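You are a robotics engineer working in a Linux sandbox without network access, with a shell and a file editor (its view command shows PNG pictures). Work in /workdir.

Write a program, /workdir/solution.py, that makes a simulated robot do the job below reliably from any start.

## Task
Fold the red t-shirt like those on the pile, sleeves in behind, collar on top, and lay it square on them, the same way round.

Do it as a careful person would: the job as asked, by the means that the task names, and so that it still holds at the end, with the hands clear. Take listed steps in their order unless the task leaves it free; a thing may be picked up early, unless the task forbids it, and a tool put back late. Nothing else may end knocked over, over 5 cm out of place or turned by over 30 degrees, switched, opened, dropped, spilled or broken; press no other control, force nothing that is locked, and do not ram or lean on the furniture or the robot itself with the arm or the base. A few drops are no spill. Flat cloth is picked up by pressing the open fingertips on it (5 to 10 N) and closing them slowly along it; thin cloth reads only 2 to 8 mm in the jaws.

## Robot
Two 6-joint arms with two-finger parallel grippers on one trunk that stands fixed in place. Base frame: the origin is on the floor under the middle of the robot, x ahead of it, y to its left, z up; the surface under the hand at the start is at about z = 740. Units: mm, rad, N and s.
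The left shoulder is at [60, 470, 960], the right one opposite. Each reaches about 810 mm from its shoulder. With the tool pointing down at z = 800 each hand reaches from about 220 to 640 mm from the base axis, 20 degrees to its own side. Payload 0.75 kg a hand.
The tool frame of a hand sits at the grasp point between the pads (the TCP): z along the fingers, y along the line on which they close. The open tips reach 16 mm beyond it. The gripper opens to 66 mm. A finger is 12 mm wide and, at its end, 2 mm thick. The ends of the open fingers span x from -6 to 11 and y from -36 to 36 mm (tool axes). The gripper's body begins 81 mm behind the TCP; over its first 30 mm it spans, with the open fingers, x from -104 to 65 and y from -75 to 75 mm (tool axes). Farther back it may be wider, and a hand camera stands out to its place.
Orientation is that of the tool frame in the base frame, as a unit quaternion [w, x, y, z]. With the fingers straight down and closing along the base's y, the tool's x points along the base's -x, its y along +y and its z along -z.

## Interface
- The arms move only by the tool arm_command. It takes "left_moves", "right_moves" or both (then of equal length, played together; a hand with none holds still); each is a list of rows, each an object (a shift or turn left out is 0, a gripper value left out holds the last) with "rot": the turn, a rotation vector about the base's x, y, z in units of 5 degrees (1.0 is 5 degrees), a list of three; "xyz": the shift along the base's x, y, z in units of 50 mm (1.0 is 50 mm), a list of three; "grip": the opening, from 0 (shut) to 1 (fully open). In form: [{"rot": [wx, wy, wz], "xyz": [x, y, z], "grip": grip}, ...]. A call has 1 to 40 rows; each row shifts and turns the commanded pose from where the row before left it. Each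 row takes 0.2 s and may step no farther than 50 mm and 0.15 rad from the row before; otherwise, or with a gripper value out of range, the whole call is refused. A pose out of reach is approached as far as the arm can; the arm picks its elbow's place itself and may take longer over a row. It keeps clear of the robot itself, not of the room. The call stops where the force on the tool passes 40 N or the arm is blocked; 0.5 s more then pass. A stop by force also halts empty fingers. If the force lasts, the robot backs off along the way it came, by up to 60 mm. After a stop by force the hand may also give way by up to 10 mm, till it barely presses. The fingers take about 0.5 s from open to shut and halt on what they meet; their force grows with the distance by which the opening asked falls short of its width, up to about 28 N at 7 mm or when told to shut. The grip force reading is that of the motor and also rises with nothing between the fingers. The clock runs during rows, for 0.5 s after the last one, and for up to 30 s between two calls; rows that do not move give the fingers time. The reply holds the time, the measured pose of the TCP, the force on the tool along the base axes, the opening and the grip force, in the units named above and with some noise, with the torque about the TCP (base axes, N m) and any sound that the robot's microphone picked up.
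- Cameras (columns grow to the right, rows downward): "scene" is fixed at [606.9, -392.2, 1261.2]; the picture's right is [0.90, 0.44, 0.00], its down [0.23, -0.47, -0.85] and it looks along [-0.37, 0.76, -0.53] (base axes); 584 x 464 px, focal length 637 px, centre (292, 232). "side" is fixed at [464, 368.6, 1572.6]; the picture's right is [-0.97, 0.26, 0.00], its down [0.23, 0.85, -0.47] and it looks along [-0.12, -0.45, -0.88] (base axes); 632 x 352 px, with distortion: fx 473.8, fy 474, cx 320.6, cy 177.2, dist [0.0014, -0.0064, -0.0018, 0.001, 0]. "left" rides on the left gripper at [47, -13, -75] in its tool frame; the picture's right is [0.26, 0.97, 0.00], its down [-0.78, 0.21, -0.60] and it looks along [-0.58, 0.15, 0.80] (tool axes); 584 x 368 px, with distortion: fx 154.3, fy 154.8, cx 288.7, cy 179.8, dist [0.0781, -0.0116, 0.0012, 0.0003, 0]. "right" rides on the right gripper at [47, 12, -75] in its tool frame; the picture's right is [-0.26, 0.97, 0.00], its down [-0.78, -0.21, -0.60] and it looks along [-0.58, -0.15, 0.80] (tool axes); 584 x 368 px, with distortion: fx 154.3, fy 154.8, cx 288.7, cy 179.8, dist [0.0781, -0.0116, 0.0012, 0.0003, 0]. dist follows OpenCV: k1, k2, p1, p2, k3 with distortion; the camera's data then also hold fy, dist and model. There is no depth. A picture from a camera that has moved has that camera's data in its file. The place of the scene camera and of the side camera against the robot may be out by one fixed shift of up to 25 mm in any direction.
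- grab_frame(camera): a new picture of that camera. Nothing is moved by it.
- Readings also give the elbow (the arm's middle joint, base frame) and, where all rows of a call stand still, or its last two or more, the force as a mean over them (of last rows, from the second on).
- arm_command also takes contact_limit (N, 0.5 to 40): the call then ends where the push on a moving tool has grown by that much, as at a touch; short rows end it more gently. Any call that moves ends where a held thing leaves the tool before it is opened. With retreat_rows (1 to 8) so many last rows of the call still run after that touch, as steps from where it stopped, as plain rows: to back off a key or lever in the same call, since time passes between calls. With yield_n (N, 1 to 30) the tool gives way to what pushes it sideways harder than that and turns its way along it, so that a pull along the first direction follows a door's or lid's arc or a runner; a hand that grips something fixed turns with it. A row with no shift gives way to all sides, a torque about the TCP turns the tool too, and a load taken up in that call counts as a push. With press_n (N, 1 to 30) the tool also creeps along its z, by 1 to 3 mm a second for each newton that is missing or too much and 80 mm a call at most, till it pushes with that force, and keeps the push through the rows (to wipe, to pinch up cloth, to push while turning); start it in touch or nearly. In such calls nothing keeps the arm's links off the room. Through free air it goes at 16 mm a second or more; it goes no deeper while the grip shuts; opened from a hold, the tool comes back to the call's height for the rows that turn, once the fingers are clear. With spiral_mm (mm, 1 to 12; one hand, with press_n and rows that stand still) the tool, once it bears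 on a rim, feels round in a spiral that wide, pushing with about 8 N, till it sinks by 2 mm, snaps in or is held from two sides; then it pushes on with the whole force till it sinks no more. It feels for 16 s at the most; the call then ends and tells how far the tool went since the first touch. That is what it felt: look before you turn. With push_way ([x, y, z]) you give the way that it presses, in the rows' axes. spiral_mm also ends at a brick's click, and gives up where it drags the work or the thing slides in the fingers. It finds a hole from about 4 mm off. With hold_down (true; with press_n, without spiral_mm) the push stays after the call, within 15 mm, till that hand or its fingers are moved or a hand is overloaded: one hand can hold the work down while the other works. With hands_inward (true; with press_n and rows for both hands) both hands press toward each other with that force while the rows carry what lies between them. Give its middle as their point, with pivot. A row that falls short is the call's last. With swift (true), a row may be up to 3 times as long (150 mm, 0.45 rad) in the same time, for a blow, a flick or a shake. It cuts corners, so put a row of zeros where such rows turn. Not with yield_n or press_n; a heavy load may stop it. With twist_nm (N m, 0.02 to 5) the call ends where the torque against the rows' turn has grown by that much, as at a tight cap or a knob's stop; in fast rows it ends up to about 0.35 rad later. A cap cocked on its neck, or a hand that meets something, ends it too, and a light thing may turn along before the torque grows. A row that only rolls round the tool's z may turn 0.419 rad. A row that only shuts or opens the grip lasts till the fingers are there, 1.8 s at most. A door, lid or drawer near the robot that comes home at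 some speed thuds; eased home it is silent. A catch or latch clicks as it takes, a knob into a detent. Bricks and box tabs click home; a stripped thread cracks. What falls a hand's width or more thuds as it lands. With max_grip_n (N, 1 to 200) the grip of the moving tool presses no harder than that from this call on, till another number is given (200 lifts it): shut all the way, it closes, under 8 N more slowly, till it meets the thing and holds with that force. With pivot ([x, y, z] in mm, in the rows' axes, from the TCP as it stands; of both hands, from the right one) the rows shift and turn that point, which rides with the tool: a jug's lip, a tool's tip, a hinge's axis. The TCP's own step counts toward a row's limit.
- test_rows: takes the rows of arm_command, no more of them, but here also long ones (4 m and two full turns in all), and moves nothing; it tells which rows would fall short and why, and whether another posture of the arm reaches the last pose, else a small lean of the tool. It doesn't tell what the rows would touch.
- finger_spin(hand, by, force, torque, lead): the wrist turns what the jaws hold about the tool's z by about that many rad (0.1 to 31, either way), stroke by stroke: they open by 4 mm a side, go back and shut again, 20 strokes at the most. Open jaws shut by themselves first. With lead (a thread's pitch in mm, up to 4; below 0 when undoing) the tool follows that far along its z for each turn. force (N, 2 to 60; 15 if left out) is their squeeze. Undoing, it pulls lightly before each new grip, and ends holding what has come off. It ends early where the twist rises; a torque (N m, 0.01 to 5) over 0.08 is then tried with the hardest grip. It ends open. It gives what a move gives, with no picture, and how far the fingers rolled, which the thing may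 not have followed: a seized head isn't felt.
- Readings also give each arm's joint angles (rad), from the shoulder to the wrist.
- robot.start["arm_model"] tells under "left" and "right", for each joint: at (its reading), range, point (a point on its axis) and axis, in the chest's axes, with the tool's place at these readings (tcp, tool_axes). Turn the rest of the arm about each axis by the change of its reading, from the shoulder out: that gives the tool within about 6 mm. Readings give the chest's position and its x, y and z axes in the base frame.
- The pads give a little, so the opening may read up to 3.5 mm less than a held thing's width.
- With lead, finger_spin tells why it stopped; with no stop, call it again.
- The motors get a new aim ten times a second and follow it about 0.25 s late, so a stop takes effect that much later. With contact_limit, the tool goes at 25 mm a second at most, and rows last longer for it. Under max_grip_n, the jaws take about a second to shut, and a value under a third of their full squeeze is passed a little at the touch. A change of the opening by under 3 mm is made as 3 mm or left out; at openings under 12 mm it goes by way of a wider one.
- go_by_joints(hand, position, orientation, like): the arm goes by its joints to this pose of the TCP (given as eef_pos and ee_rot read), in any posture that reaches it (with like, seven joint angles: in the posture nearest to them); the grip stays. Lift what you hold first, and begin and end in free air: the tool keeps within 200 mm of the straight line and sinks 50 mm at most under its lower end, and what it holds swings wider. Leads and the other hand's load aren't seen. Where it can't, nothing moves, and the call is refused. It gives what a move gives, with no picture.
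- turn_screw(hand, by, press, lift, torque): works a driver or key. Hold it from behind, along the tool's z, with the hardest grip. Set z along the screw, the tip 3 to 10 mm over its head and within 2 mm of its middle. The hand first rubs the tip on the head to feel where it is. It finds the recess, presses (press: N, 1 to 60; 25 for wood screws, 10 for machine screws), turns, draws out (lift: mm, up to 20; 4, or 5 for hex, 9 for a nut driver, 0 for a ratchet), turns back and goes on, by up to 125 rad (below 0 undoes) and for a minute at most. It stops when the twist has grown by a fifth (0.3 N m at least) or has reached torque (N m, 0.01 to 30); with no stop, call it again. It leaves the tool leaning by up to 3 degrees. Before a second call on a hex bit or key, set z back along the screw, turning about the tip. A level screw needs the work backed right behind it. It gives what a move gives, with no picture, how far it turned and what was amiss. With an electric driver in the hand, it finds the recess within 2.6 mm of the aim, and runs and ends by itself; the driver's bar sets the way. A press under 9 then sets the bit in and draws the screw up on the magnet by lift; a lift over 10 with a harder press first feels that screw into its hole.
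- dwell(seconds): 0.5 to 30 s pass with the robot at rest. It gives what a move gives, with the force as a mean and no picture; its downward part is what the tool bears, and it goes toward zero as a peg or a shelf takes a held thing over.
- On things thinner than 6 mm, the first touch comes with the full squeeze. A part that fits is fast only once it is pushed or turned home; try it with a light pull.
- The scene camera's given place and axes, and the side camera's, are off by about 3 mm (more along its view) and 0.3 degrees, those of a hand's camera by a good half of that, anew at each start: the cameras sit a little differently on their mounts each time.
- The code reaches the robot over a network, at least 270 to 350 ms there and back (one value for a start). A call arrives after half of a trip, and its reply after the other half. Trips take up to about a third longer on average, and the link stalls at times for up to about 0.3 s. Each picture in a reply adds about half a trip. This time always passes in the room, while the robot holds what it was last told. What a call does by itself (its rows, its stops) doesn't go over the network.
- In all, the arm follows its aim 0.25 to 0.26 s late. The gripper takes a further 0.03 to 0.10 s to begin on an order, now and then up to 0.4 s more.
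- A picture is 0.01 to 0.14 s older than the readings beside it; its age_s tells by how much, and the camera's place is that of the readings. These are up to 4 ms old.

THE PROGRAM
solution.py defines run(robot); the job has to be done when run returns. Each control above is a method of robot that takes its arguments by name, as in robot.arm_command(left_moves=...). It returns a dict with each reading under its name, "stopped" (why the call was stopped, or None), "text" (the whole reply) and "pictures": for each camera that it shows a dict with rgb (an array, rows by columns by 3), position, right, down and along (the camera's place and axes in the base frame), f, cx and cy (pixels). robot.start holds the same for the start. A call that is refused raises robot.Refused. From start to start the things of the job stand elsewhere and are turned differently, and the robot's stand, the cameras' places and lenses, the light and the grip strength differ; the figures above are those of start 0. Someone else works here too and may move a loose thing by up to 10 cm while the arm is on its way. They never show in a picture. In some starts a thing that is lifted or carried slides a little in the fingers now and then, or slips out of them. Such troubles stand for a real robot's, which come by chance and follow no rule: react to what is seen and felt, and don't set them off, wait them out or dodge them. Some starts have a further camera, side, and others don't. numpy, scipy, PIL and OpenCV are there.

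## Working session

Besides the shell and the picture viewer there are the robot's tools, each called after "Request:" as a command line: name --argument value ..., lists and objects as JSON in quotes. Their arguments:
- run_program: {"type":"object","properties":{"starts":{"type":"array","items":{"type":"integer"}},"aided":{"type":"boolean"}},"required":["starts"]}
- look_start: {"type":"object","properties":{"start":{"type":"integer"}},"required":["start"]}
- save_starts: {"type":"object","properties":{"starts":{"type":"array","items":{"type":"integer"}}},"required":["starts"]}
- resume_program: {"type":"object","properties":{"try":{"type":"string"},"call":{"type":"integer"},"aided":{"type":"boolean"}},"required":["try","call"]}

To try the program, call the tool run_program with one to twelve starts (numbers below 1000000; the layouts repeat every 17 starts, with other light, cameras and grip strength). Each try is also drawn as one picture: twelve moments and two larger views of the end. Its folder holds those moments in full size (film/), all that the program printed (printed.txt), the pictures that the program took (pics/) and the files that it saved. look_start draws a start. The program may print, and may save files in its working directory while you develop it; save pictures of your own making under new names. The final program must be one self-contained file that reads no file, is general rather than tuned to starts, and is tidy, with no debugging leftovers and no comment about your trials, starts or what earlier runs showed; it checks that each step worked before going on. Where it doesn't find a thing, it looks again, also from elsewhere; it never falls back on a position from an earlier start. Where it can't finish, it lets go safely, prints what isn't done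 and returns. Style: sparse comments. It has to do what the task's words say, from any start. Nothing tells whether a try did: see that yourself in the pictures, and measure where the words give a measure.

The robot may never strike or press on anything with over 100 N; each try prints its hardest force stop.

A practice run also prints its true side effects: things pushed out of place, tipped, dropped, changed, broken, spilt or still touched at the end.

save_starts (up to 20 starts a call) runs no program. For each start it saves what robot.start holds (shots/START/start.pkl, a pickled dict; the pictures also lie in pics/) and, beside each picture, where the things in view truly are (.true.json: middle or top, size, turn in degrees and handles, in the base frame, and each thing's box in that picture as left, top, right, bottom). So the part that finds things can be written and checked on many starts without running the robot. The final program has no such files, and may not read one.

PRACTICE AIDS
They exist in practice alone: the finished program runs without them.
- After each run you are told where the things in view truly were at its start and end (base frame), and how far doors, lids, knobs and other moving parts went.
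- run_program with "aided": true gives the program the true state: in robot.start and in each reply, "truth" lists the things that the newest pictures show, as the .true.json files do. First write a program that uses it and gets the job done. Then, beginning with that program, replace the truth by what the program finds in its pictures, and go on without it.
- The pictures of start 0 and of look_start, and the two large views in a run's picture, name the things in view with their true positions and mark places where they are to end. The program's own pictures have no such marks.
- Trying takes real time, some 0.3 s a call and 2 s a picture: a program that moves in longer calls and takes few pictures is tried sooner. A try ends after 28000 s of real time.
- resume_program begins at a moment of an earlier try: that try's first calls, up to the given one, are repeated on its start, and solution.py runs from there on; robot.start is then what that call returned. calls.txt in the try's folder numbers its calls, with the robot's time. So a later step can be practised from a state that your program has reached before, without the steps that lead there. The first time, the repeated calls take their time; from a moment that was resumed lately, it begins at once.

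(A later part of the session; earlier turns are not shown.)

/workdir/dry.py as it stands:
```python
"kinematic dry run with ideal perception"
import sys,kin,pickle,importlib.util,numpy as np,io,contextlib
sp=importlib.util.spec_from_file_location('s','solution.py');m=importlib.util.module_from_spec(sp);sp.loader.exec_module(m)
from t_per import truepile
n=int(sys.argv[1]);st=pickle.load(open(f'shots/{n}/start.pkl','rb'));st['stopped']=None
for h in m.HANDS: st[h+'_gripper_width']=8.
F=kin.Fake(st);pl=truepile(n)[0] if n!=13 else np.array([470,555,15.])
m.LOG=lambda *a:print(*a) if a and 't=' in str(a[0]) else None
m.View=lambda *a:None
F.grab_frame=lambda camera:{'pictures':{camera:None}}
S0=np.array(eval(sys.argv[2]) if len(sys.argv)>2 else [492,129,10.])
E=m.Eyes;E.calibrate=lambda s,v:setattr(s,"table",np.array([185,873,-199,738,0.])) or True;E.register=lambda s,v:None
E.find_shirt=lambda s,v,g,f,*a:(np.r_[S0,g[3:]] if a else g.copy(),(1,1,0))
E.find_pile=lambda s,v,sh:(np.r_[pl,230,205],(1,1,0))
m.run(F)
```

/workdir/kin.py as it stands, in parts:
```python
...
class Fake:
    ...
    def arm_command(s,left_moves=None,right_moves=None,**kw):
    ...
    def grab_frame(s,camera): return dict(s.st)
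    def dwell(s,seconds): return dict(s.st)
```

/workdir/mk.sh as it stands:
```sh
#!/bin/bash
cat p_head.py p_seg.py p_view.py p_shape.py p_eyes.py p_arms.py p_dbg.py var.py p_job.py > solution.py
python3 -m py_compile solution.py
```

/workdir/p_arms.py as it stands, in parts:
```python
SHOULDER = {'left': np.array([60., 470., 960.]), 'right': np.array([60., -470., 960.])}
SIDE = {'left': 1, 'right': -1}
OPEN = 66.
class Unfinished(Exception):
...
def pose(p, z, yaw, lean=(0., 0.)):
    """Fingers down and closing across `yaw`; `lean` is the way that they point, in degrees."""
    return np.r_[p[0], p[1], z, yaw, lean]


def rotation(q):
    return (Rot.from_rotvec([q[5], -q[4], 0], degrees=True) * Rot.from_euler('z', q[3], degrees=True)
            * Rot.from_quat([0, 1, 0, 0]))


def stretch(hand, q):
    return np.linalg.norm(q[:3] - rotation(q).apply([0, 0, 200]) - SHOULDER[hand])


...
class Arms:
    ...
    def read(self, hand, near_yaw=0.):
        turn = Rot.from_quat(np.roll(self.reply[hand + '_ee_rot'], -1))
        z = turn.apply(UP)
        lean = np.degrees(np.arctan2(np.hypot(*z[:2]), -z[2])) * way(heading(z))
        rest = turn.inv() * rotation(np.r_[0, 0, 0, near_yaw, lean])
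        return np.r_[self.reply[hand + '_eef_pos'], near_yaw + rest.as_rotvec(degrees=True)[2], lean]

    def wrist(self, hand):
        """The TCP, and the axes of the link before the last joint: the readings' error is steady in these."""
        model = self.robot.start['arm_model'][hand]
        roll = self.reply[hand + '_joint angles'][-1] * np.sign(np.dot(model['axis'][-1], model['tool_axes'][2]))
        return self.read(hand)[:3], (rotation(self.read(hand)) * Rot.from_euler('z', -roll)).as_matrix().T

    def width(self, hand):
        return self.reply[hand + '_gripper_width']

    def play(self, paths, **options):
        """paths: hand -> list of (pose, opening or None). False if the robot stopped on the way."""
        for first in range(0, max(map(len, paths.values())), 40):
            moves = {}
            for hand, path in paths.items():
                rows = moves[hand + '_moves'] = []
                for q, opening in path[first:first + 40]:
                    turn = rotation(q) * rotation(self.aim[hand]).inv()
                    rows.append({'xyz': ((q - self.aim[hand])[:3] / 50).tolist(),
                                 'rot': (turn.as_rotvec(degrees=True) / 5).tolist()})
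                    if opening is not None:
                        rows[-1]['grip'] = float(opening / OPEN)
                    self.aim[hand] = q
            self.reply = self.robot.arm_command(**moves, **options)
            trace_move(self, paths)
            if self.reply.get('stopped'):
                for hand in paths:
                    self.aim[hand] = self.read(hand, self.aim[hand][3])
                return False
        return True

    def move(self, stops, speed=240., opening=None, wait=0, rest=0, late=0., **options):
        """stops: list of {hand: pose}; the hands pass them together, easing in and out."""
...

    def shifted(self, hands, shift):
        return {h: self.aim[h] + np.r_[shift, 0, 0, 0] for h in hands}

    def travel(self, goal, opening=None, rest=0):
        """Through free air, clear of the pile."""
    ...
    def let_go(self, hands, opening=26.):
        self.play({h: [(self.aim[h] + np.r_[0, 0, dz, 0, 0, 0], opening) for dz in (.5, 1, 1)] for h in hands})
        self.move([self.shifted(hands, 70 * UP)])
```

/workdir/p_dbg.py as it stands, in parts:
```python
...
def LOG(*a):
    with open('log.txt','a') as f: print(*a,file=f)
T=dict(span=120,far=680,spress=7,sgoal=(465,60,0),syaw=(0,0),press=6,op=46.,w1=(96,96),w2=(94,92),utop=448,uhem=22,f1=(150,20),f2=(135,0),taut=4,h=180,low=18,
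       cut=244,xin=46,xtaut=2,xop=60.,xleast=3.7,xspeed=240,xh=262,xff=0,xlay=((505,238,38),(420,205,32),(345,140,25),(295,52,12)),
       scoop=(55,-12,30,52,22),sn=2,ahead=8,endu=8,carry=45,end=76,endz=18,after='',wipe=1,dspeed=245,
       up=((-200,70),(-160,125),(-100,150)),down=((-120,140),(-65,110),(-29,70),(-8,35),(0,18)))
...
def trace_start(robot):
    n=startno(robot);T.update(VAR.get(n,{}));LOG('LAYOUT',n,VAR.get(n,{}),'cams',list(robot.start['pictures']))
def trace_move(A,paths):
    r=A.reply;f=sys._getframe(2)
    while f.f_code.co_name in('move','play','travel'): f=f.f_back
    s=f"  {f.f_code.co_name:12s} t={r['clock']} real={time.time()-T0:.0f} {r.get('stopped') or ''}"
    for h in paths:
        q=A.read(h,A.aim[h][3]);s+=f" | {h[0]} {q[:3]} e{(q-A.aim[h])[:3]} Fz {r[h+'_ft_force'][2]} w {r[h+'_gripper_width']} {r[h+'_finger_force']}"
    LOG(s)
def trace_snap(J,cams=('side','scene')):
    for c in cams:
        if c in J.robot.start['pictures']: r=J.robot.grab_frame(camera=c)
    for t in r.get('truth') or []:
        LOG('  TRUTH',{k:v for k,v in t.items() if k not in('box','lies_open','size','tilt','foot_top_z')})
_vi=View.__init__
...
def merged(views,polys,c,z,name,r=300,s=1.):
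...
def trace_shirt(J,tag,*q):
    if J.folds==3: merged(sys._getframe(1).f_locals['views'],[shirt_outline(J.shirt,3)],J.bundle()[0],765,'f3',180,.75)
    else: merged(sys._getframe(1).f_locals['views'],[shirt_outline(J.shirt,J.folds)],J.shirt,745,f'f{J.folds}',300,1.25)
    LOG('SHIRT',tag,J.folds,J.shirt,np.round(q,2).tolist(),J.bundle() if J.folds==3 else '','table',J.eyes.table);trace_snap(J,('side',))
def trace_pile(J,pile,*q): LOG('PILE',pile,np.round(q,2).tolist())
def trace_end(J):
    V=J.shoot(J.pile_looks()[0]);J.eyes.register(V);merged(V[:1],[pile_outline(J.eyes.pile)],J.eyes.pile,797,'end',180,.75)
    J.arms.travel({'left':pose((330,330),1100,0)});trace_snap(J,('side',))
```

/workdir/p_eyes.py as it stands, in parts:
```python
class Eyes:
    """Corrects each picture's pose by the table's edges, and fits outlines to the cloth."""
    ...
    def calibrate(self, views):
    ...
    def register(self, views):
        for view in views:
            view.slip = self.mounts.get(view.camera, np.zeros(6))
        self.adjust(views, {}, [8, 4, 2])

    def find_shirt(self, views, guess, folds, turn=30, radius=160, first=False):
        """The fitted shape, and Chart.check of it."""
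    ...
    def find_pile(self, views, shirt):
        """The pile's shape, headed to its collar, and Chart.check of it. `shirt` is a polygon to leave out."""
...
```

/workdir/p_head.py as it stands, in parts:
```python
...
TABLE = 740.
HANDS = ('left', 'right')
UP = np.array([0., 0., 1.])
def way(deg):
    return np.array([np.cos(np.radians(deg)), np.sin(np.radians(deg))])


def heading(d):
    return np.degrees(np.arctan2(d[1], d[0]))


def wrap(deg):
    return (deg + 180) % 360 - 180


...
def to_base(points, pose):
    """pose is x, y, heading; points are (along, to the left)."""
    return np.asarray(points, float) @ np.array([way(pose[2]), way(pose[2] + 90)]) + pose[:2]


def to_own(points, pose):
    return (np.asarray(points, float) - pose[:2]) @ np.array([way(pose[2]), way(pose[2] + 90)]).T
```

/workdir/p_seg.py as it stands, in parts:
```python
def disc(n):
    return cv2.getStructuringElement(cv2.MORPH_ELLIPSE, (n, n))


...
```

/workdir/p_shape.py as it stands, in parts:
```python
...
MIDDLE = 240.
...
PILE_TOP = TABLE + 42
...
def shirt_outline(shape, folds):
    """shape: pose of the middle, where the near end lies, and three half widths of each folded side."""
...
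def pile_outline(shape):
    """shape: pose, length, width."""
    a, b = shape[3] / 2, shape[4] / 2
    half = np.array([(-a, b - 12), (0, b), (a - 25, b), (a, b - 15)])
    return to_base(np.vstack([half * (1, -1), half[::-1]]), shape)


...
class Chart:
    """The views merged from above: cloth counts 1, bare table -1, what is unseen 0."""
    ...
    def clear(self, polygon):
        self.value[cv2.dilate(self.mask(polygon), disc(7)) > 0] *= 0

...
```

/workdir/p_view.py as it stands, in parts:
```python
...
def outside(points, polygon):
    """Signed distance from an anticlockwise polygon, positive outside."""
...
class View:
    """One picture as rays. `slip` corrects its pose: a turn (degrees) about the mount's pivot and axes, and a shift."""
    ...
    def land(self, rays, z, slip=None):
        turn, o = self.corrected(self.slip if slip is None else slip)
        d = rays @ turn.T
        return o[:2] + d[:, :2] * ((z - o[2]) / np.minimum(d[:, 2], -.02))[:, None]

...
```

View /workdir/v/a.png

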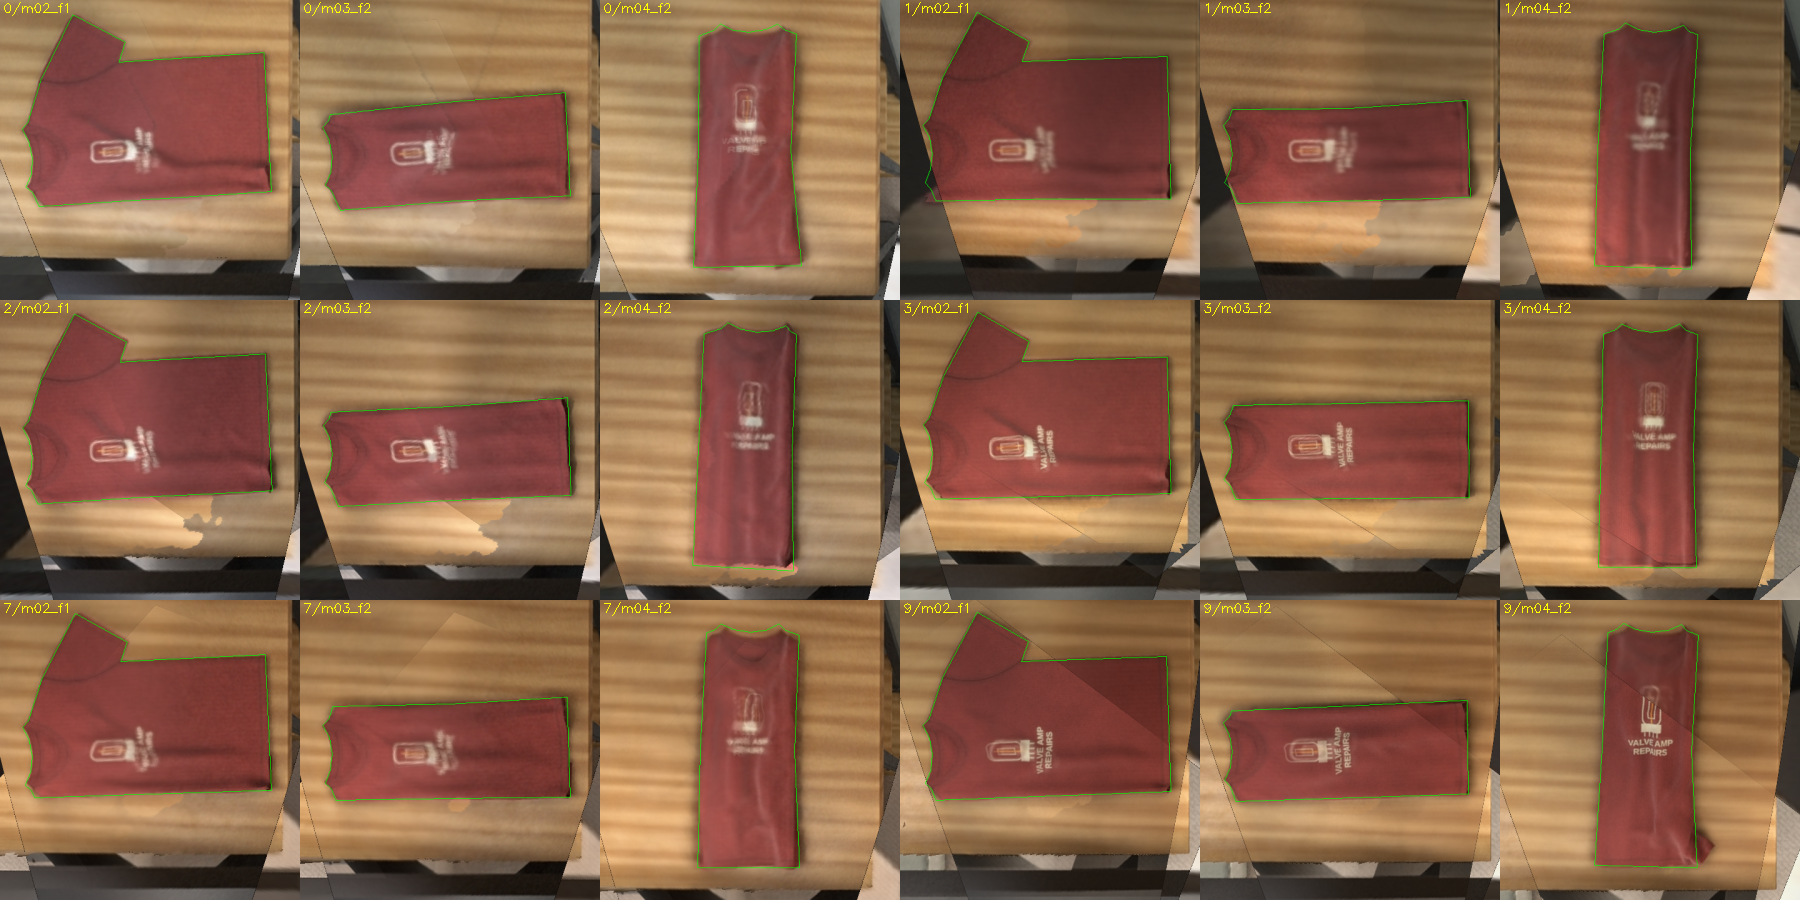

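```bash
cd /workdir && for s in 0 2 5 1 3; do echo "== $s"; grep -E "^  stack" runs/010_start$s/log.txt | tail -4 | sed 's/real=[0-9]*//' | cut -c1-120; done; python3 - <<'E'
import pickle,json,glob
print(open(sorted(glob.glob('/workdir/shots/0/pics/*scene.true.json'))[0]).read()[:900].replace('\n','').replace('  ',''))
E
```

```text
== 0
  stack        t=175.2   | l [457.8 545.8 862.6] e[-2.7  1.1  0.6] Fz 0.9 w 65.7 0.1
  stack        t=176.9   | l [462.9 547.1 811.8] e[2.4 2.4 5.8] Fz 1.8 w 65.7 0.0
  stack        t=179.5   | l [468.2 531.1 804.6] e[ 0.2 10.2 -1.4] Fz 7.8 w 66.0 0.3
  stack        t=181.2   | l [463.4 522.5 853.1] e[ -4.6   1.6 -22.9] Fz -2.7 w 65.7 0.1
== 2
  stack        t=179.3   | l [369.8 573.4 860.7] e[ 0.7 -4.  -1.3] Fz 2.4 w 66.1 0.1
  stack        t=181.1   | l [371.9 575.2 807.6] e[ 2.8 -2.2  1.6] Fz 7.5 w 65.8 0.1
  stack        t=183.8   | l [390.2 578.8 805.2] e[-3.8 -1.3 -0.8] Fz 7.9 w 65.8 0.1
  stack        t=185.5   | l [389.3 577.3 861.3] e[ -4.7  -2.8 -14.7] Fz -3.5 w 66.1 0.1
== 5
  stack        t=185.6   | l [493.5 547.1 853.4] e[-5.  -5.5 -8.6] Fz 0.2 w 66.0 0.1
  stack        t=187.2   | l [501.  549.1 807.2] e[ 2.5 -3.5  1.2] Fz 11.8 w 66.0 0.1
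  stack        t=190.0   | l [495.5 563.4 806.8] e[  5.1 -12.9   0.8] Fz 8.5 w 65.2 0.0
  stack        t=191.7   | l [485.1 570.2 859.9] e[ -5.3  -6.1 -16.1] Fz -3.2 w 66.0 0.0
== 1
  stack        t=162.2   | l [410.6 588.8 850.9] e[ -3.5   1.  -11.1] Fz 0.6 w 26.0 0.0
  stack        t=163.8   | l [416.1 590.9 812.2] e[ 2.   3.1 -7.8] Fz 3.2 w 26.0 0.1
  stack        t=166.2   | l [478.5 647.9 811.3] e[ 0.  -3.  -4.7] Fz 12.8 w 26.0 0.1
  stack        t=167.8   | l [474.2 650.9 855. ] e[ -4.3  -0.  -31. ] Fz -3.3 w 26.0 0.1
== 3
  stack        t=191.6   | l [423.8 586.9 856.1] e[-3.5 -3.3 -5.9] Fz 0.4 w 25.8 0.1
  stack        t=193.2   | l [428.9 589.4 818.3] e[ 1.6 -0.8 -1.7] Fz 1.9 w 25.8 0.0
  stack        t=195.6   | l [500.6 637.3 810.9] e[-2.  -2.5 -5.1] Fz 4.0 w 26.2 0.0
  stack        t=197.3   | l [498.6 637.8 861.5] e[ -4.   -2.  -24.5] Fz -3.1 w 25.8 0.2
{"time_s": 0.0, "things": [{"name": "red t-shirt", "centre": [514.0, 132.0, 742.0], "corners": [[226.0, 266.0, 742.0], [290.0, -93.0, 743.0], [687.0, -117.0, 743.0], [591.0, 424.0, 743.0]], "top_z": 747.0, "own_corners": [[226.0, 266.0, 742.0], [290.0, -93.0, 743.0], [687.0, -117.0, 743.0], [591.0, 424.0, 743.0]], "lies_open": 1.0, "neck": [735.0, 170.0, 742.0], "box": [139, 261, 584, 464]}, {"name": "folded red t-shirt", "centre": [463.0, 547.0, 771.0], "size": [215.0, 244.0, 21.0], "yaw": -72.0, "tilt": 0, "foot_top_z": [761.0, 781.0], "box": [395, 163, 549, 235]}, {"name": "folded red t-shirt", "centre": [473.0, 560.0, 750.0], "size": [215.0, 244.0, 21.0], "yaw": -74.0, "tilt": 0, "foot_top_z": [738.0, 762.0], "box": [397, 208, 549, 246]}]}
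```

```bash
cd /workdir && cp p_job.py old_job_012.py && cp p_arms.py old_arms_012.py && cat > p_job.py <<'E'
PRESS = TABLE + 10
TOUCH = TABLE + 18
CUT = 244.
DOWN = dict(push_way=[0, 0, -1])
LOOKS = ({'left': pose((430, 420), 1130, -90, (0, -25)), 'right': pose((400, -250), 1130, 90, (0, 25))},
         {'left': pose((330, 300), 1130, -20, (-12, -12)), 'right': pose((330, -170), 1130, 20, (-8, 10))},
         {'left': pose((480, 330), 1080, -60, (5, -10)), 'right': pose((430, -200), 1080, 60, (10, 15))})
# Where the shirt has to lie for each fold so that both hands reach it, and by how much it may be off.
STATIONS = (((445, 75, 89), (35, 25, 9)), ((420, 75, 89), (75, 55, 20)), ((465, 60, 0), (45, 40, 18)))


class Job:
    def __init__(self, robot):
        self.robot = robot
        self.arms = Arms(robot)
        self.eyes = Eyes()
        self.scene = None
        self.shirt = None
        self.folds = 0

    def view(self, camera):
        picture = self.robot.grab_frame(camera=camera)['pictures'][camera]
        return View(camera, picture, self.arms.wrist(camera) if camera in HANDS else None)

    def shoot(self, poses):
        self.arms.travel(poses, opening=0., rest=4)
        views = [self.view(camera) for camera in [*poses, 'scene']]
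        self.scene = views[-1]
        if self.shirt is not None:
            self.eyes.register(views)
        return views

    def disturbed(self):
        """True if bare table shows where there was cloth at the last look."""
        cloth = cv2.erode(self.scene.cloth, disc(9))
        gone = (cloth & self.view('scene').bare).sum()
        LOG('  gone', gone, cloth.sum())
        return gone > max(.04 * cloth.sum(), 300)

    def pile_looks(self):
        x, y = (450, 550) if self.eyes.pile is None else self.eyes.pile[:2]
        return [{'left': pose((x + dx, y + dy), z, yaw)} for dx, dy, z, yaw in
                ((-30, 15, 1165, -90), (0, -20, 1120, 0), (10, -110, 1080, 40))]

    def survey(self):
        """Finds the table, the flat shirt and the pile."""
        views = self.shoot({**LOOKS[0], **self.pile_looks()[0]})
        for poses in LOOKS:
            views += self.shoot(poses)[:2]
            if self.eyes.calibrate(views):
                shirt, (seen, match, _) = self.eyes.find_shirt(views, np.r_[[0.] * 4, [100.] * 6], 0, 180, np.inf, True)
                if seen > .8 and match > .9:
                    self.shirt = shirt
                    trace_shirt(self, 'survey', seen, match, _)
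                    return self.locate_pile(views)
        raise Unfinished('no shirt is seen lying flat')

    def locate_pile(self, views=()):
        views = list(views)
        for k in range(0 if views else 1, 4):
            if k:
                views += self.shoot(self.pile_looks()[k - 1])
            pile, (seen, match, _) = self.eyes.find_pile(views, shirt_outline(self.shirt, self.folds))
            trace_pile(self, pile, seen, match)
            if match > .85:
                self.eyes.pile = pile
                if seen > .93 or k == 3:
                    return
        raise Unfinished('the pile is not seen')

    def locate_shirt(self, expected=None, folded=0):
        """Finds the shirt as it should be after the last step or, failing that, as it was before."""
        guesses = [(self.shirt, self.folds)]
        if expected is not None:
            guesses.insert(0, (expected, self.folds + folded))
        views = []
        for poses in LOOKS:
            views += self.shoot(poses)
            found = []
            for guess, self.folds in guesses:
                self.shirt, (seen, match, spill) = self.eyes.find_shirt(views, guess, self.folds, *(
                    (30, 160) if poses is LOOKS[0] else (60, 400)))
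                trace_shirt(self, 'look', seen, match, spill)
                if seen > .9 and match > .93 and spill < 25:
                    return
                found.append((match * min(seen / .7, 1) - spill / 600, self.shirt, self.folds))
        score, self.shirt, self.folds = max(found, key=lambda f: f[0])
        if score < .75:
            raise Unfinished('the shirt has rumpled')

    def press_points(self, goal):
        """A spot on the cloth for each hand that stays in its reach all the way to the goal."""
        inset, span, reach = (70, 120, 680) if self.folds == 2 else (40, 180, 590)
        grid = np.mgrid[-220:221:10, -160:161:10].reshape(2, -1).T.astype(float)
        depth = -outside(to_base(grid, self.shirt), shirt_outline(self.shirt, self.folds))
        grid = grid[depth > min(inset, depth.max() - 8)]
        halfway = (self.shirt[:3] + goal) / 2
        points = {}
        for hand in HANDS:
            far = np.max([np.linalg.norm(to_base(grid, p) - SHOULDER[hand][:2], axis=1)
                          for p in (self.shirt, halfway, goal)], 0)
            wish = SIDE[hand] * span * way(0 if self.folds == 2 else 80 - halfway[2])
            points[hand] = grid[np.argmin(np.linalg.norm(grid - wish, axis=1) + 3 * np.maximum(far - reach, 0))]
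        return points

    def slide(self, station):
        """Presses the fingertips on the cloth and carries it over the table."""
        start = self.shirt[:3]
        goal = np.r_[station[:2], start[2] + np.clip(1.05 * wrap(station[2] - start[2]), -105, 105)]
        points = self.press_points(goal)
        strip = self.folds == 2
        yaws = {'left': 0, 'right': 0} if strip else {'left': -90, 'right': 50}

        def hands(t, z):
            p = start + t * (goal - start) + np.sin(np.pi * t) * np.array([0 if strip else 12, 8, 0])
            return {h: pose(to_base(points[h], p), z, yaws[h] + (t - .5) * (goal - start)[2]) for h in HANDS}

        self.arms.travel(hands(0, TABLE + 90), 33. if strip else 53.)
        if self.disturbed():
            return self.locate_shirt()
        if self.arms.move([hands(0, PRESS)], 200):
            press = dict(press_n=7, wait=3, **DOWN) if strip else {}
            self.arms.move([hands(t, PRESS) for t in np.linspace(0, 1, 9)[1:]], 130, **press)
        self.arms.move([self.arms.shifted(HANDS, 90 * UP)], 200)
        self.locate_shirt(np.r_[goal, self.shirt[3:]])

    def pinch(self, spots, opening, least):
        """Pinches the cloth up at these poses, again where a hand got less than `least`. False if it has been moved."""
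        arms = self.arms
        arms.travel({h: q + np.r_[75 * UP, 0, 0, 0] for h, q in spots.items()}, opening)
        if self.disturbed():
            return False
        hands = list(spots)
        for attempt in range(4):
            arms.move([{h: spots[h] for h in hands}], 200, opening)
            for closing in (np.r_[opening, np.linspace(opening, 0, T['prows']), 0, 0, 0], np.zeros(5)):
                rows = {h: [(arms.aim[h] - np.r_[.2 * (k + 1) * UP, 0, 0, 0], w) for k, w in enumerate(closing)]
                        for h in hands}
                if arms.play(rows, press_n=6 + attempt, **DOWN):
                    break
            hands = [h for h in hands if arms.width(h) < (least if attempt < 2 else 1.5)]
            if not hands:
                return True
            opening = min(opening + 10, OPEN)
            arms.move([arms.shifted(hands, 8 * UP)], 100, 12.)
            arms.move([arms.shifted(hands, 45 * UP)], 100, 26.)
            arms.move([arms.shifted(hands, 0 * UP)], 100, opening)
        raise Unfinished('the fingers get no hold of the cloth')

    def fold_side(self):
        """Lifts the shirt along the fold line till side and sleeve hang, and lays it down over them."""
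        side, (hem, top), back, over = ((1, T['w1'], 150, 20), (-1, T['w2'], 135, 0))[self.folds]
        ends = to_base([(448 - MIDDLE, side * top), (22 - MIDDLE, side * hem)], self.shirt)
        along = heading(ends[0] - ends[1])
        out = side * way(along + 90)

        def hands(s, z, taut=4):
            return {h: pose(p + s * out + SIDE[h] * taut * way(along), z, along - 90 - 90 * SIDE[h])
                    for h, p in zip(HANDS, ends)}

        if not self.pinch(hands(0, PRESS, 0), 46., 1.5):
            return self.locate_shirt()
        lift = [hands(-back * share, TOUCH + z) for share, z in ((.08, 59), (.4, 137), (1, 180))]
        lay = [hands(-back * .6, TOUCH + 94), hands(over * .3 - back * .25, TOUCH + 38), hands(over, TOUCH + 18)]
        if self.arms.carry(lift, 200, retreat=1):
            self.arms.carry(lay, 160)
        self.arms.let_go(HANDS)
        expected = self.shirt.copy()
        expected[:2] += (over + 10) * out
        expected[4 + 3 * self.folds:7 + 3 * self.folds] = np.linspace(hem, top, 3)
        self.locate_shirt(expected, 1)

    def fold_across(self):
        """Lifts the strip by its middle and lays it down, the hem half first."""
        s = self.shirt
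        left, right = (np.interp(CUT, np.linspace(s[3], 440, 3), w) for w in (s[4:7], s[7:10]))
        middle = to_base((CUT - MIDDLE, (left - right) / 2), s)
        half = max((left + right) / 2 - T['xin'], 38)
        # The hands lean apart so that their bodies clear each other.
        splay = np.interp(half, [35, 45, 55, 65, 84], [29, 24, 19, 14, 10])

        def hands(p, z, turn, lean, taut=T['xtaut']):
            return {h: pose(p + SIDE[h] * (half + taut) * way(turn + 90), z, turn + 90 * SIDE[h],
                            lean * way(turn) - SIDE[h] * splay * way(turn + 90)) for h in HANDS}

        if not self.pinch(hands(middle, PRESS, s[2], 0, 0), T['xop'], 3.7):
            return self.locate_shirt()
        stops = [hands(middle + (20, 0), TABLE + 120, s[2], 10), hands(middle + (65, 0), TABLE + 210, 0, 25)]
        stops += [hands(np.array([x, 40]), TABLE + z, 0, lean) for x, z, lean in
                  ((585, 262, 42), (505, 238, 38), (420, 205, 32), (345, 140, 25), (295, 52, 12))]
        self.arms.carry(stops, T['xspeed'], retreat=.4)
        self.arms.let_go(HANDS)
        self.locate_shirt(np.r_[285, 40, 0, CUT, s[4:]], 1)

    def scoop(self):
        """Runs a fingertip in under the folded shirt's left edge and shuts on all layers. False if it has been moved."""
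        s = self.shirt
        u = (s[3] + 486) / 2 + T['ahead']
        edge = to_base((u - MIDDLE, np.interp(u, np.linspace(s[3], 460, 3), s[4:7])), s)
        turn = s[2] + np.degrees((s[6] - s[9] - s[4] + s[7]) / 2 / (470 - s[3]))
        across = way(turn + 90)
        lean, second, last, rise = T['scoop']

        def hand(depth, opening, z=TABLE + 3):
            q = pose(edge - depth * across, z, turn, -lean * across)
            return by_fingertip(q, opening)

        for first in (-12, -24, -36):
            self.arms.travel({'left': hand(first, OPEN, TABLE + 80)}, OPEN)
            if first == -12 and self.disturbed():
                return False
            self.arms.move([{'left': hand(first, OPEN)}], 200)
            rows = [(hand(d, OPEN), OPEN) for d in np.r_[[first] * 3, np.arange(first, second + 1, 4.)]]
            if self.arms.play({'left': rows}, press_n=2, **DOWN):
                self.arms.play({'left': [(hand(second + (last - second) * t, OPEN * (1 - t), TABLE + 3 + rise * t),
                                          OPEN * (1 - t)) for t in np.r_[np.linspace(0, 1, 8)[1:], 1]]})
                if self.arms.width('left') > 5:
                    return True
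            self.arms.move([self.arms.shifted(['left'], 6 * UP)], 100, 55.)
            self.arms.move([{'left': hand(first - 15, OPEN, TABLE + 20)}], 100, OPEN)
        raise Unfinished('the fingers get no hold of the folded shirt')

    def over_pile(self, v, z, lean):
        """The fingertips at `v` to the left of the pile's middle, leaned so that the wrist stays off the wall."""
        pile, table = self.eyes.pile, self.eyes.table
        tip = to_base((T['ahead'] + T['endu'], v), pile)
        room = table[3] - to_own(tip, np.r_[0, 0, table[4]])[1]
        least = np.degrees(np.arcsin(np.clip(max((118 - room) / 216, (95 - room) / 100), -.9, .6)))
        return {'left': by_fingertip(pose(tip, PILE_TOP + z, pile[2], max(lean, least) * way(pile[2] + 90)))}

    def lay_on_pile(self):
        """Draws the folded shirt to the pile, lifts its corners clear of the edge and lays it down."""
        arms, end, lean, high, low = self.arms, T['end'], -T['carry'], T['high'], T['endz']
        stops = [arms.shifted(['left'], (0, 15, 25))]
        if to_own(arms.aim['left'][:2], self.eyes.pile)[1] < -320:
            stops.append(self.over_pile(-270, 10, min(lean, -25)))
        stops += [self.over_pile(v, z, lean) for v, z in ((-200, high * .47), (-160, high * .83), (-100, high))]
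        if not arms.carry(stops, 150):
            return arms.let_go(['left'], OPEN)
        trace_snap(self, ('scene',))
        arms.carry([self.over_pile(end + v, low + (high - low) * share, lean) for v, share in
                    ((-120, .92), (-65, .68), (-29, .36), (-8, .11), (0, 0))], 245)
        # The opening fingers tip the upright edge outward as they rise.
        arms.play({'left': [(self.over_pile(end + v, max(18 + z, low + z / 2), lean)['left'], opening) for v, z, opening in
                            ((4, 1, 16), (10, 2, 28), (15, 5, 36), (19, 12, 36), (24, 22, 36), (30, 34, 36),
                             (33, 50, 36), (26, 75, 36))]})

    def pat(self):
        pile = self.eyes.pile
        for v in T['pats']:
            above, on = ({'left': pose(to_base((0, v), pile), PILE_TOP + z, pile[2] - 90, 5 * way(pile[2] + 90))}
                         for z in (95, 20))
            self.arms.travel(above, OPEN)
            self.arms.move([on], 150)
        self.arms.move([above])

    def push(self, point, shift, ground):
        """Drags the folded shirt by the open fingertips; `ground` is the height of what it lies on."""
        yaw = wrap(2 * (heading(shift) - 60)) / 2 - 30
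        lean = np.array([0, 6.])
        self.arms.travel({'left': pose(point, ground + 95, yaw, lean)}, OPEN)
        self.arms.move([{'left': pose(point, ground + 24, yaw, lean)}], 150)
        shift = shift * (1 + 9 / np.linalg.norm(shift))
        self.arms.move([{'left': pose(point + shift, ground + 24, yaw, lean)}], 50, wait=3, rest=2, press_n=4, **DOWN)
        self.arms.move([self.arms.shifted(['left'], np.r_[-8 * way(heading(shift)), 80])])

    def offset_on_pile(self):
        """How far the shirt lies off the pile's middle, in the pile's axes. None if it is not on it."""
        views = []
        for poses in self.pile_looks():
            views += self.shoot(poses)
            over = self.eyes.overhang(views)
            trace_end(self, views, over)
            if over is not None:
                break
        else:
            raise Unfinished('the pile is not seen')
        if over.max() > 150 or self.eyes.stray(views) > 200:
            return None
        over = np.maximum(over, 0)
        return over[:2] - over[2:]

    def stack(self):
        for _ in range(4):
            self.locate_pile()
            middle = shirt_outline(self.shirt, 3).mean(0)
            gap = -to_own(middle, self.eyes.pile)[1]
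            if gap < 360:
                self.push(middle, (gap - 400) * way(self.eyes.pile[2] + 90), TABLE)
            elif self.scoop():
                self.lay_on_pile()
                self.pat()
                offset = self.offset_on_pile()
                if offset is not None:
                    return self.square_up(offset)
            self.locate_shirt()
        raise Unfinished('the shirt is folded but not on the pile')

    def square_up(self, offset):
        pile = self.eyes.pile
        if T['nudge']:
            self.push(to_base(-np.array(T['nudge']) / 2, pile), to_base(T['nudge'], pile) - pile[:2], PILE_TOP)
            offset = self.offset_on_pile()
        for _ in range(3):
            if offset is None or np.abs(offset).max() < 15:
                break
            self.push(to_base(np.clip(offset / 2, -60, 60), pile), to_base(-offset, pile) - pile[:2], PILE_TOP)
            offset = self.offset_on_pile()
        if offset is None or np.abs(offset).max() > 25:
            raise Unfinished('the shirt does not lie square on the pile')

    def work(self):
        self.survey()
        for _ in range(14):
            if self.folds == 3:
                return self.stack()
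            station, slack = np.array(STATIONS[self.folds], float)
            off = self.shirt[:3] - station
            if (np.abs(np.r_[off[:2], wrap(off[2])]) > slack).any():
                self.slide(station)
            elif self.folds < 2:
                self.fold_side()
            else:
                self.fold_across()
        raise Unfinished('the shirt is not folded')


def run(robot):
    trace_start(robot)
    job = Job(robot)
    try:
        job.work()
    except Unfinished as why:
        job.arms.withdraw()
        print('Not done:', why)
        LOG('NOT DONE', why)
E
python3 - <<'E'
s=open('p_arms.py').read()
s=s.replace('''def stretch(hand, q):''','''def by_fingertip(q, opening=0.):
    """The pose that has the tip of the finger on the tool's +y side where q has the TCP."""
    return q - np.r_[rotation(q).apply([0, opening / 2 + 1, 16]), 0, 0, 0]


def stretch(hand, q):''')
s=s.replace('''            self.reply = self.robot.arm_command(**moves, **options)
            trace_move(self, paths)
''','''            try:
                self.reply = self.robot.arm_command(**moves, **options)
            except self.robot.Refused as why:
                self.reply = {**self.robot.dwell(seconds=.5), 'stopped': str(why)}
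            trace_move(self, paths)
''')
s=s.replace('''    def shifted(self''','''    def carry(self, stops, speed, retreat=0.):
        """Moves held cloth. If it slips out within the first `retreat` of the way, the hands go back. True if held."""
        hands = list(stops[0])
        line = [self.shifted(hands, 0 * UP)] + stops
        passed = 0
        for _ in range(3):
            through = self.move(line[passed + 1:], speed)
            held = all(self.width(h) > 1.2 for h in hands)
            if through:
                break
            points = np.array([stop['left'][:3] for stop in line[passed:]])
            gaps = np.linalg.norm(points - self.aim['left'][:3], axis=1)
            passed += np.argmin(gaps[:-1] + gaps[1:] - np.linalg.norm(np.diff(points, axis=0), axis=1))
            if not held and passed < retreat * len(stops):
                self.move(line[passed::-1], 150)
                break
        return held

    def shifted(self''')
s=s.rstrip('\n')+'''

    def withdraw(self):
        """Sets down what is still held and takes the hands clear."""
        holding = [h for h in HANDS if 1.2 < self.width(h) < 14]
        if holding:
            self.move([{h: np.r_[self.aim[h][:2], TABLE + 30, self.aim[h][3:]] for h in holding}], 100, contact_limit=15)
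            self.let_go(holding, 40.)
        self.move([{h: np.r_[q[:2], max(q[2], TABLE + 200), q[3:]] for h, q in self.aim.items()}])


'''
open('p_arms.py','w').write(s)
s=open('p_eyes.py').read()
s=s.rstrip('\n')+'''

    def overhang(self, views):
        """By how much cloth passes the pile's far, left, near and right side. None if a side is out of sight."""
        points = np.vstack([to_own(v.land(v.edge, PILE_TOP + 10), self.pile) for v in views if v.camera in HANDS])
        half = self.pile[3:5] / 2
        over = []
        for axis, sign in ((0, 1), (1, 1), (0, -1), (1, -1)):
            out = sign * points[:, axis] - half[axis]
            out = out[(out > -40) & (out < 260) & (np.abs(points[:, 1 - axis]) < half[1 - axis] - 30)]
            if len(out) < 4:
                return None
            over.append(np.median(out))
        return np.array(over)

    def stray(self, views):
        """The area of cloth on the table that is well away from the pile (cm2)."""
        chart = Chart(views, self.table, TABLE + 20)
        chart.clear(pile_outline(self.pile + np.r_[0, 0, 0, 160, 160]))
        return (chart.value > .6).sum() * chart.CELL ** 2 / 100


'''
open('p_eyes.py','w').write(s)
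d=open('p_dbg.py').read()
a=d.index("T=dict");b=d.index("T0=time")
d=d[:a]+"""T=dict(w1=(93,96),w2=(85,96),xin=46,xtaut=3,xop=58.,xspeed=240,prows=12,scoop=(55,30,52,22),ahead=13,endu=-7,carry=15,high=150,end=72,endz=22,pats=(55,0),nudge=None)
"""+d[b:]
a=d.index("def trace_end")
d=d[:a]+"""def trace_end(J,V,over):
    merged(V[:1],[pile_outline(J.eyes.pile)],J.eyes.pile,797,'end',180,.75);LOG('  trace_end over',over,'stray',J.eyes.stray(V));trace_snap(J,('side',))


"""
d=d.replace("in('move','play','travel')","in('move','play','travel','carry')").replace("""    for c in cams:
        if c in J.robot.start['pictures']: r=J.robot.grab_frame(camera=c)
""","""    for c in cams:
        r=J.robot.grab_frame(camera=c if c in J.robot.start['pictures'] else 'scene')
""").replace("('box','lies_open','size','tilt','foot_top_z')","('box','size','tilt','foot_top_z')")
open('p_dbg.py','w').write(d)
s=open('dry.py').read()
s=s.replace("m.run(F)","E.overhang=lambda s,v:np.zeros(4);E.stray=lambda s,v:0;m.Job.disturbed=lambda s:False\nm.run(F)")
s=s.replace("(np.r_[S0,g[3:]] if a else g.copy(),(1,1,0))","(np.r_[S0,g[3:]] if len(a)==3 else g.copy(),(1,1,0))")
open('dry.py','w').write(s)
E
cat > var.py <<'E'


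SD=dict(scoop=(55,45,68,25),end=58);SE=dict(scoop=(55,40,52,34),end=70);SF=dict(scoop=(60,36,58,32),end=68)
VAR={0:dict(nudge=(0,-20)),1:dict(SD,nudge=(20,0)),2:dict(SE,pats=(55,0,-55)),3:dict(SF,nudge=(0,20)),
     4:dict(carry=0,pats=(55,0,-55)),5:dict(SD,carry=0),6:dict(high=125,nudge=(-20,0)),7:dict(SD,high=125,pats=(55,0,-55)),
     8:dict(carry=30,xspeed=200),9:dict(SE,high=125,carry=0,xspeed=310),11:dict(SF,high=170,prows=20),12:dict(SD,carry=30,prows=7)}


E
./mk.sh; for s in 0 1 2 3 4 5 6 7 8 9 11 12; do echo -n "s$s "; python3 dry.py $s 2>&1 | grep -E -A1 '!!!!|Error|error' | cut -c1-62 | tr '\n' ' '; echo; done; python3 dry.py 0 | grep -v '^   \[' | cut -c1-60 | awk '{print $1}' | uniq -c | tr '\n' ' '
```

```text
s0 AttributeError: 'Job' object has no attribute 'bundle' 
s1 AttributeError: 'Job' object has no attribute 'bundle' 
s2 AttributeError: 'Job' object has no attribute 'bundle' 
s3 AttributeError: 'Job' object has no attribute 'bundle' 
s4 AttributeError: 'Job' object has no attribute 'bundle' 
s5 AttributeError: 'Job' object has no attribute 'bundle' 
s6 AttributeError: 'Job' object has no attribute 'bundle' 
s7 AttributeError: 'Job' object has no attribute 'bundle' 
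s8 AttributeError: 'Job' object has no attribute 'bundle' 
s9 AttributeError: 'Job' object has no attribute 'bundle' 
s11 AttributeError: 'Job' object has no attribute 'bundle' 
s12 AttributeError: 'Job' object has no attribute 'bundle' 
      2 shoot       4 slide       1 shoot       3 pinch       2 fold_side       2 let_go       1 shoot       3 pinch       2 fold_side       2 let_go       1 shoot       4 slide       1 shoot       3 pinch       1 fold_across       2 let_go       1 shoot Traceback (most recent call last):
  File "/workdir/dry.py", line 16, in <module>
    m.run(F)
    ~~~~~^^^
  File "/workdir/solution.py", line 899, in run
    job.work()
    ~~~~~~~~^^
  File "/workdir/solution.py", line 891, in work
    self.fold_across()
    ~~~~~~~~~~~~~~~~^^
  File "/workdir/solution.py", line 760, in fold_across
    self.locate_shirt(np.r_[285, 40, 0, CUT, s[4:]], 1)
    ~~~~~~~~~~~~~~~~~^^^^^^^^^^^^^^^^^^^^^^^^^^^^^^^^^^
  File "/workdir/solution.py", line 650, in locate_shirt
    trace_shirt(self, 'look', seen, match, spill)
    ~~~~~~~~~~~^^^^^^^^^^^^^^^^^^^^^^^^^^^^^^^^^^
  File "/workdir/solution.py", line 552, in trace_shirt
    if J.folds==3: merged(sys._getframe(1).f_locals['views'],[shirt_outline(J.shirt,3)],J.bundle()[0],765,'f3',180,.75)
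                                                                                        ^^^^^^^^
AttributeError: 'Job' object has no attribute 'bundle'
```

```bash
cd /workdir && cat p_dbg.py && cat var.py && cat mk.sh
```

```text
import time,sys
np.set_printoptions(suppress=True,precision=1,linewidth=220)
def LOG(*a):
    with open('log.txt','a') as f: print(*a,file=f)
T=dict(w1=(93,96),w2=(85,96),xin=46,xtaut=3,xop=58.,xspeed=240,prows=12,scoop=(55,30,52,22),ahead=13,endu=-7,carry=15,high=150,end=72,endz=22,pats=(55,0),nudge=None)
T0=time.time()
STARTX={452:0,339:1,375:2,387:3,386:5,404:7,349:8,382:9,446:11,422:12,354:13,447:14,352:15,431:16}
def startno(robot):
    x,y,z=robot.start['left_eef_pos']
    if int(x)==364: return 4 if y<300 else 6
    if int(x)==452 and y<350: return 10
    return STARTX.get(int(x),-1)
def trace_start(robot):
    n=startno(robot);T.update(VAR.get(n,{}));LOG('LAYOUT',n,VAR.get(n,{}),'cams',list(robot.start['pictures']))
def trace_move(A,paths):
    r=A.reply;f=sys._getframe(2)
    while f.f_code.co_name in('move','play','travel','carry'): f=f.f_back
    s=f"  {f.f_code.co_name:12s} t={r['clock']} real={time.time()-T0:.0f} {r.get('stopped') or ''}"
    for h in paths:
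        q=A.read(h,A.aim[h][3]);s+=f" | {h[0]} {q[:3]} e{(q-A.aim[h])[:3]} Fz {r[h+'_ft_force'][2]} w {r[h+'_gripper_width']} {r[h+'_finger_force']}"
    LOG(s)
def trace_snap(J,cams=('side','scene')):
    for c in cams:
        r=J.robot.grab_frame(camera=c if c in J.robot.start['pictures'] else 'scene')
    for t in r.get('truth') or []:
        LOG('  TRUTH',{k:v for k,v in t.items() if k not in('box','size','tilt','foot_top_z')})
_vi=View.__init__
def _vinit(s,c,p,m=None): _vi(s,c,p,m);s.rgb=np.asarray(p['rgb'])[...,::-1].copy()
View.__init__=_vinit
NP=[0]
def merged(views,polys,c,z,name,r=300,s=1.):
    if views[0] is None: return
    X,Y=np.meshgrid(np.arange(c[0]+r,c[0]-r,-s),np.arange(c[1]+r,c[1]-r,-s),indexing='ij');P=np.dstack([X,Y]).astype(float);acc=0;w=1e-9
    for v in views:
        k=v.sample(cv2.erode(cv2.dilate(v.cloth|v.bare,disc(5)),disc(7)),P,z)+1e-4*v.sample(np.ones_like(v.cloth),P,z)
        k=(k*(abs(v.origin[2]-z)/np.linalg.norm(np.dstack([P,0*X+z])-v.origin,axis=2))**12*(1 if v.camera in HANDS else .3))[...,None];acc=acc+k*v.sample(v.rgb,P,z);w=w+k
    im=(acc/w).astype('u1')
    for p in polys: cv2.polylines(im,[np.c_[(c[1]+r-p[:,1])/s,(c[0]+r-p[:,0])/s].astype('i4')],True,(0,255,0))
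    cv2.imwrite(f'm{NP[0]:02d}_{name}.png',im);NP[0]+=1
def trace_shirt(J,tag,*q):
    if J.folds==3: merged(sys._getframe(1).f_locals['views'],[shirt_outline(J.shirt,3)],J.bundle()[0],765,'f3',180,.75)
    else: merged(sys._getframe(1).f_locals['views'],[shirt_outline(J.shirt,J.folds)],J.shirt,745,f'f{J.folds}',300,1.25)
    LOG('SHIRT',tag,J.folds,J.shirt,np.round(q,2).tolist(),J.bundle() if J.folds==3 else '','table',J.eyes.table);trace_snap(J,('side',))
def trace_pile(J,pile,*q): LOG('PILE',pile,np.round(q,2).tolist())
def trace_end(J,V,over):
    merged(V[:1],[pile_outline(J.eyes.pile)],J.eyes.pile,797,'end',180,.75);LOG('  trace_end over',over,'stray',J.eyes.stray(V));trace_snap(J,('side',))




SD=dict(scoop=(55,45,68,25),end=58);SE=dict(scoop=(55,40,52,34),end=70);SF=dict(scoop=(60,36,58,32),end=68)
VAR={0:dict(nudge=(0,-20)),1:dict(SD,nudge=(20,0)),2:dict(SE,pats=(55,0,-55)),3:dict(SF,nudge=(0,20)),
     4:dict(carry=0,pats=(55,0,-55)),5:dict(SD,carry=0),6:dict(high=125,nudge=(-20,0)),7:dict(SD,high=125,pats=(55,0,-55)),
     8:dict(carry=30,xspeed=200),9:dict(SE,high=125,carry=0,xspeed=310),11:dict(SF,high=170,prows=20),12:dict(SD,carry=30,prows=7)}


#!/bin/bash
cat p_head.py p_seg.py p_view.py p_shape.py p_eyes.py p_arms.py p_dbg.py var.py p_job.py > solution.py
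python3 -m py_compile solution.py
```

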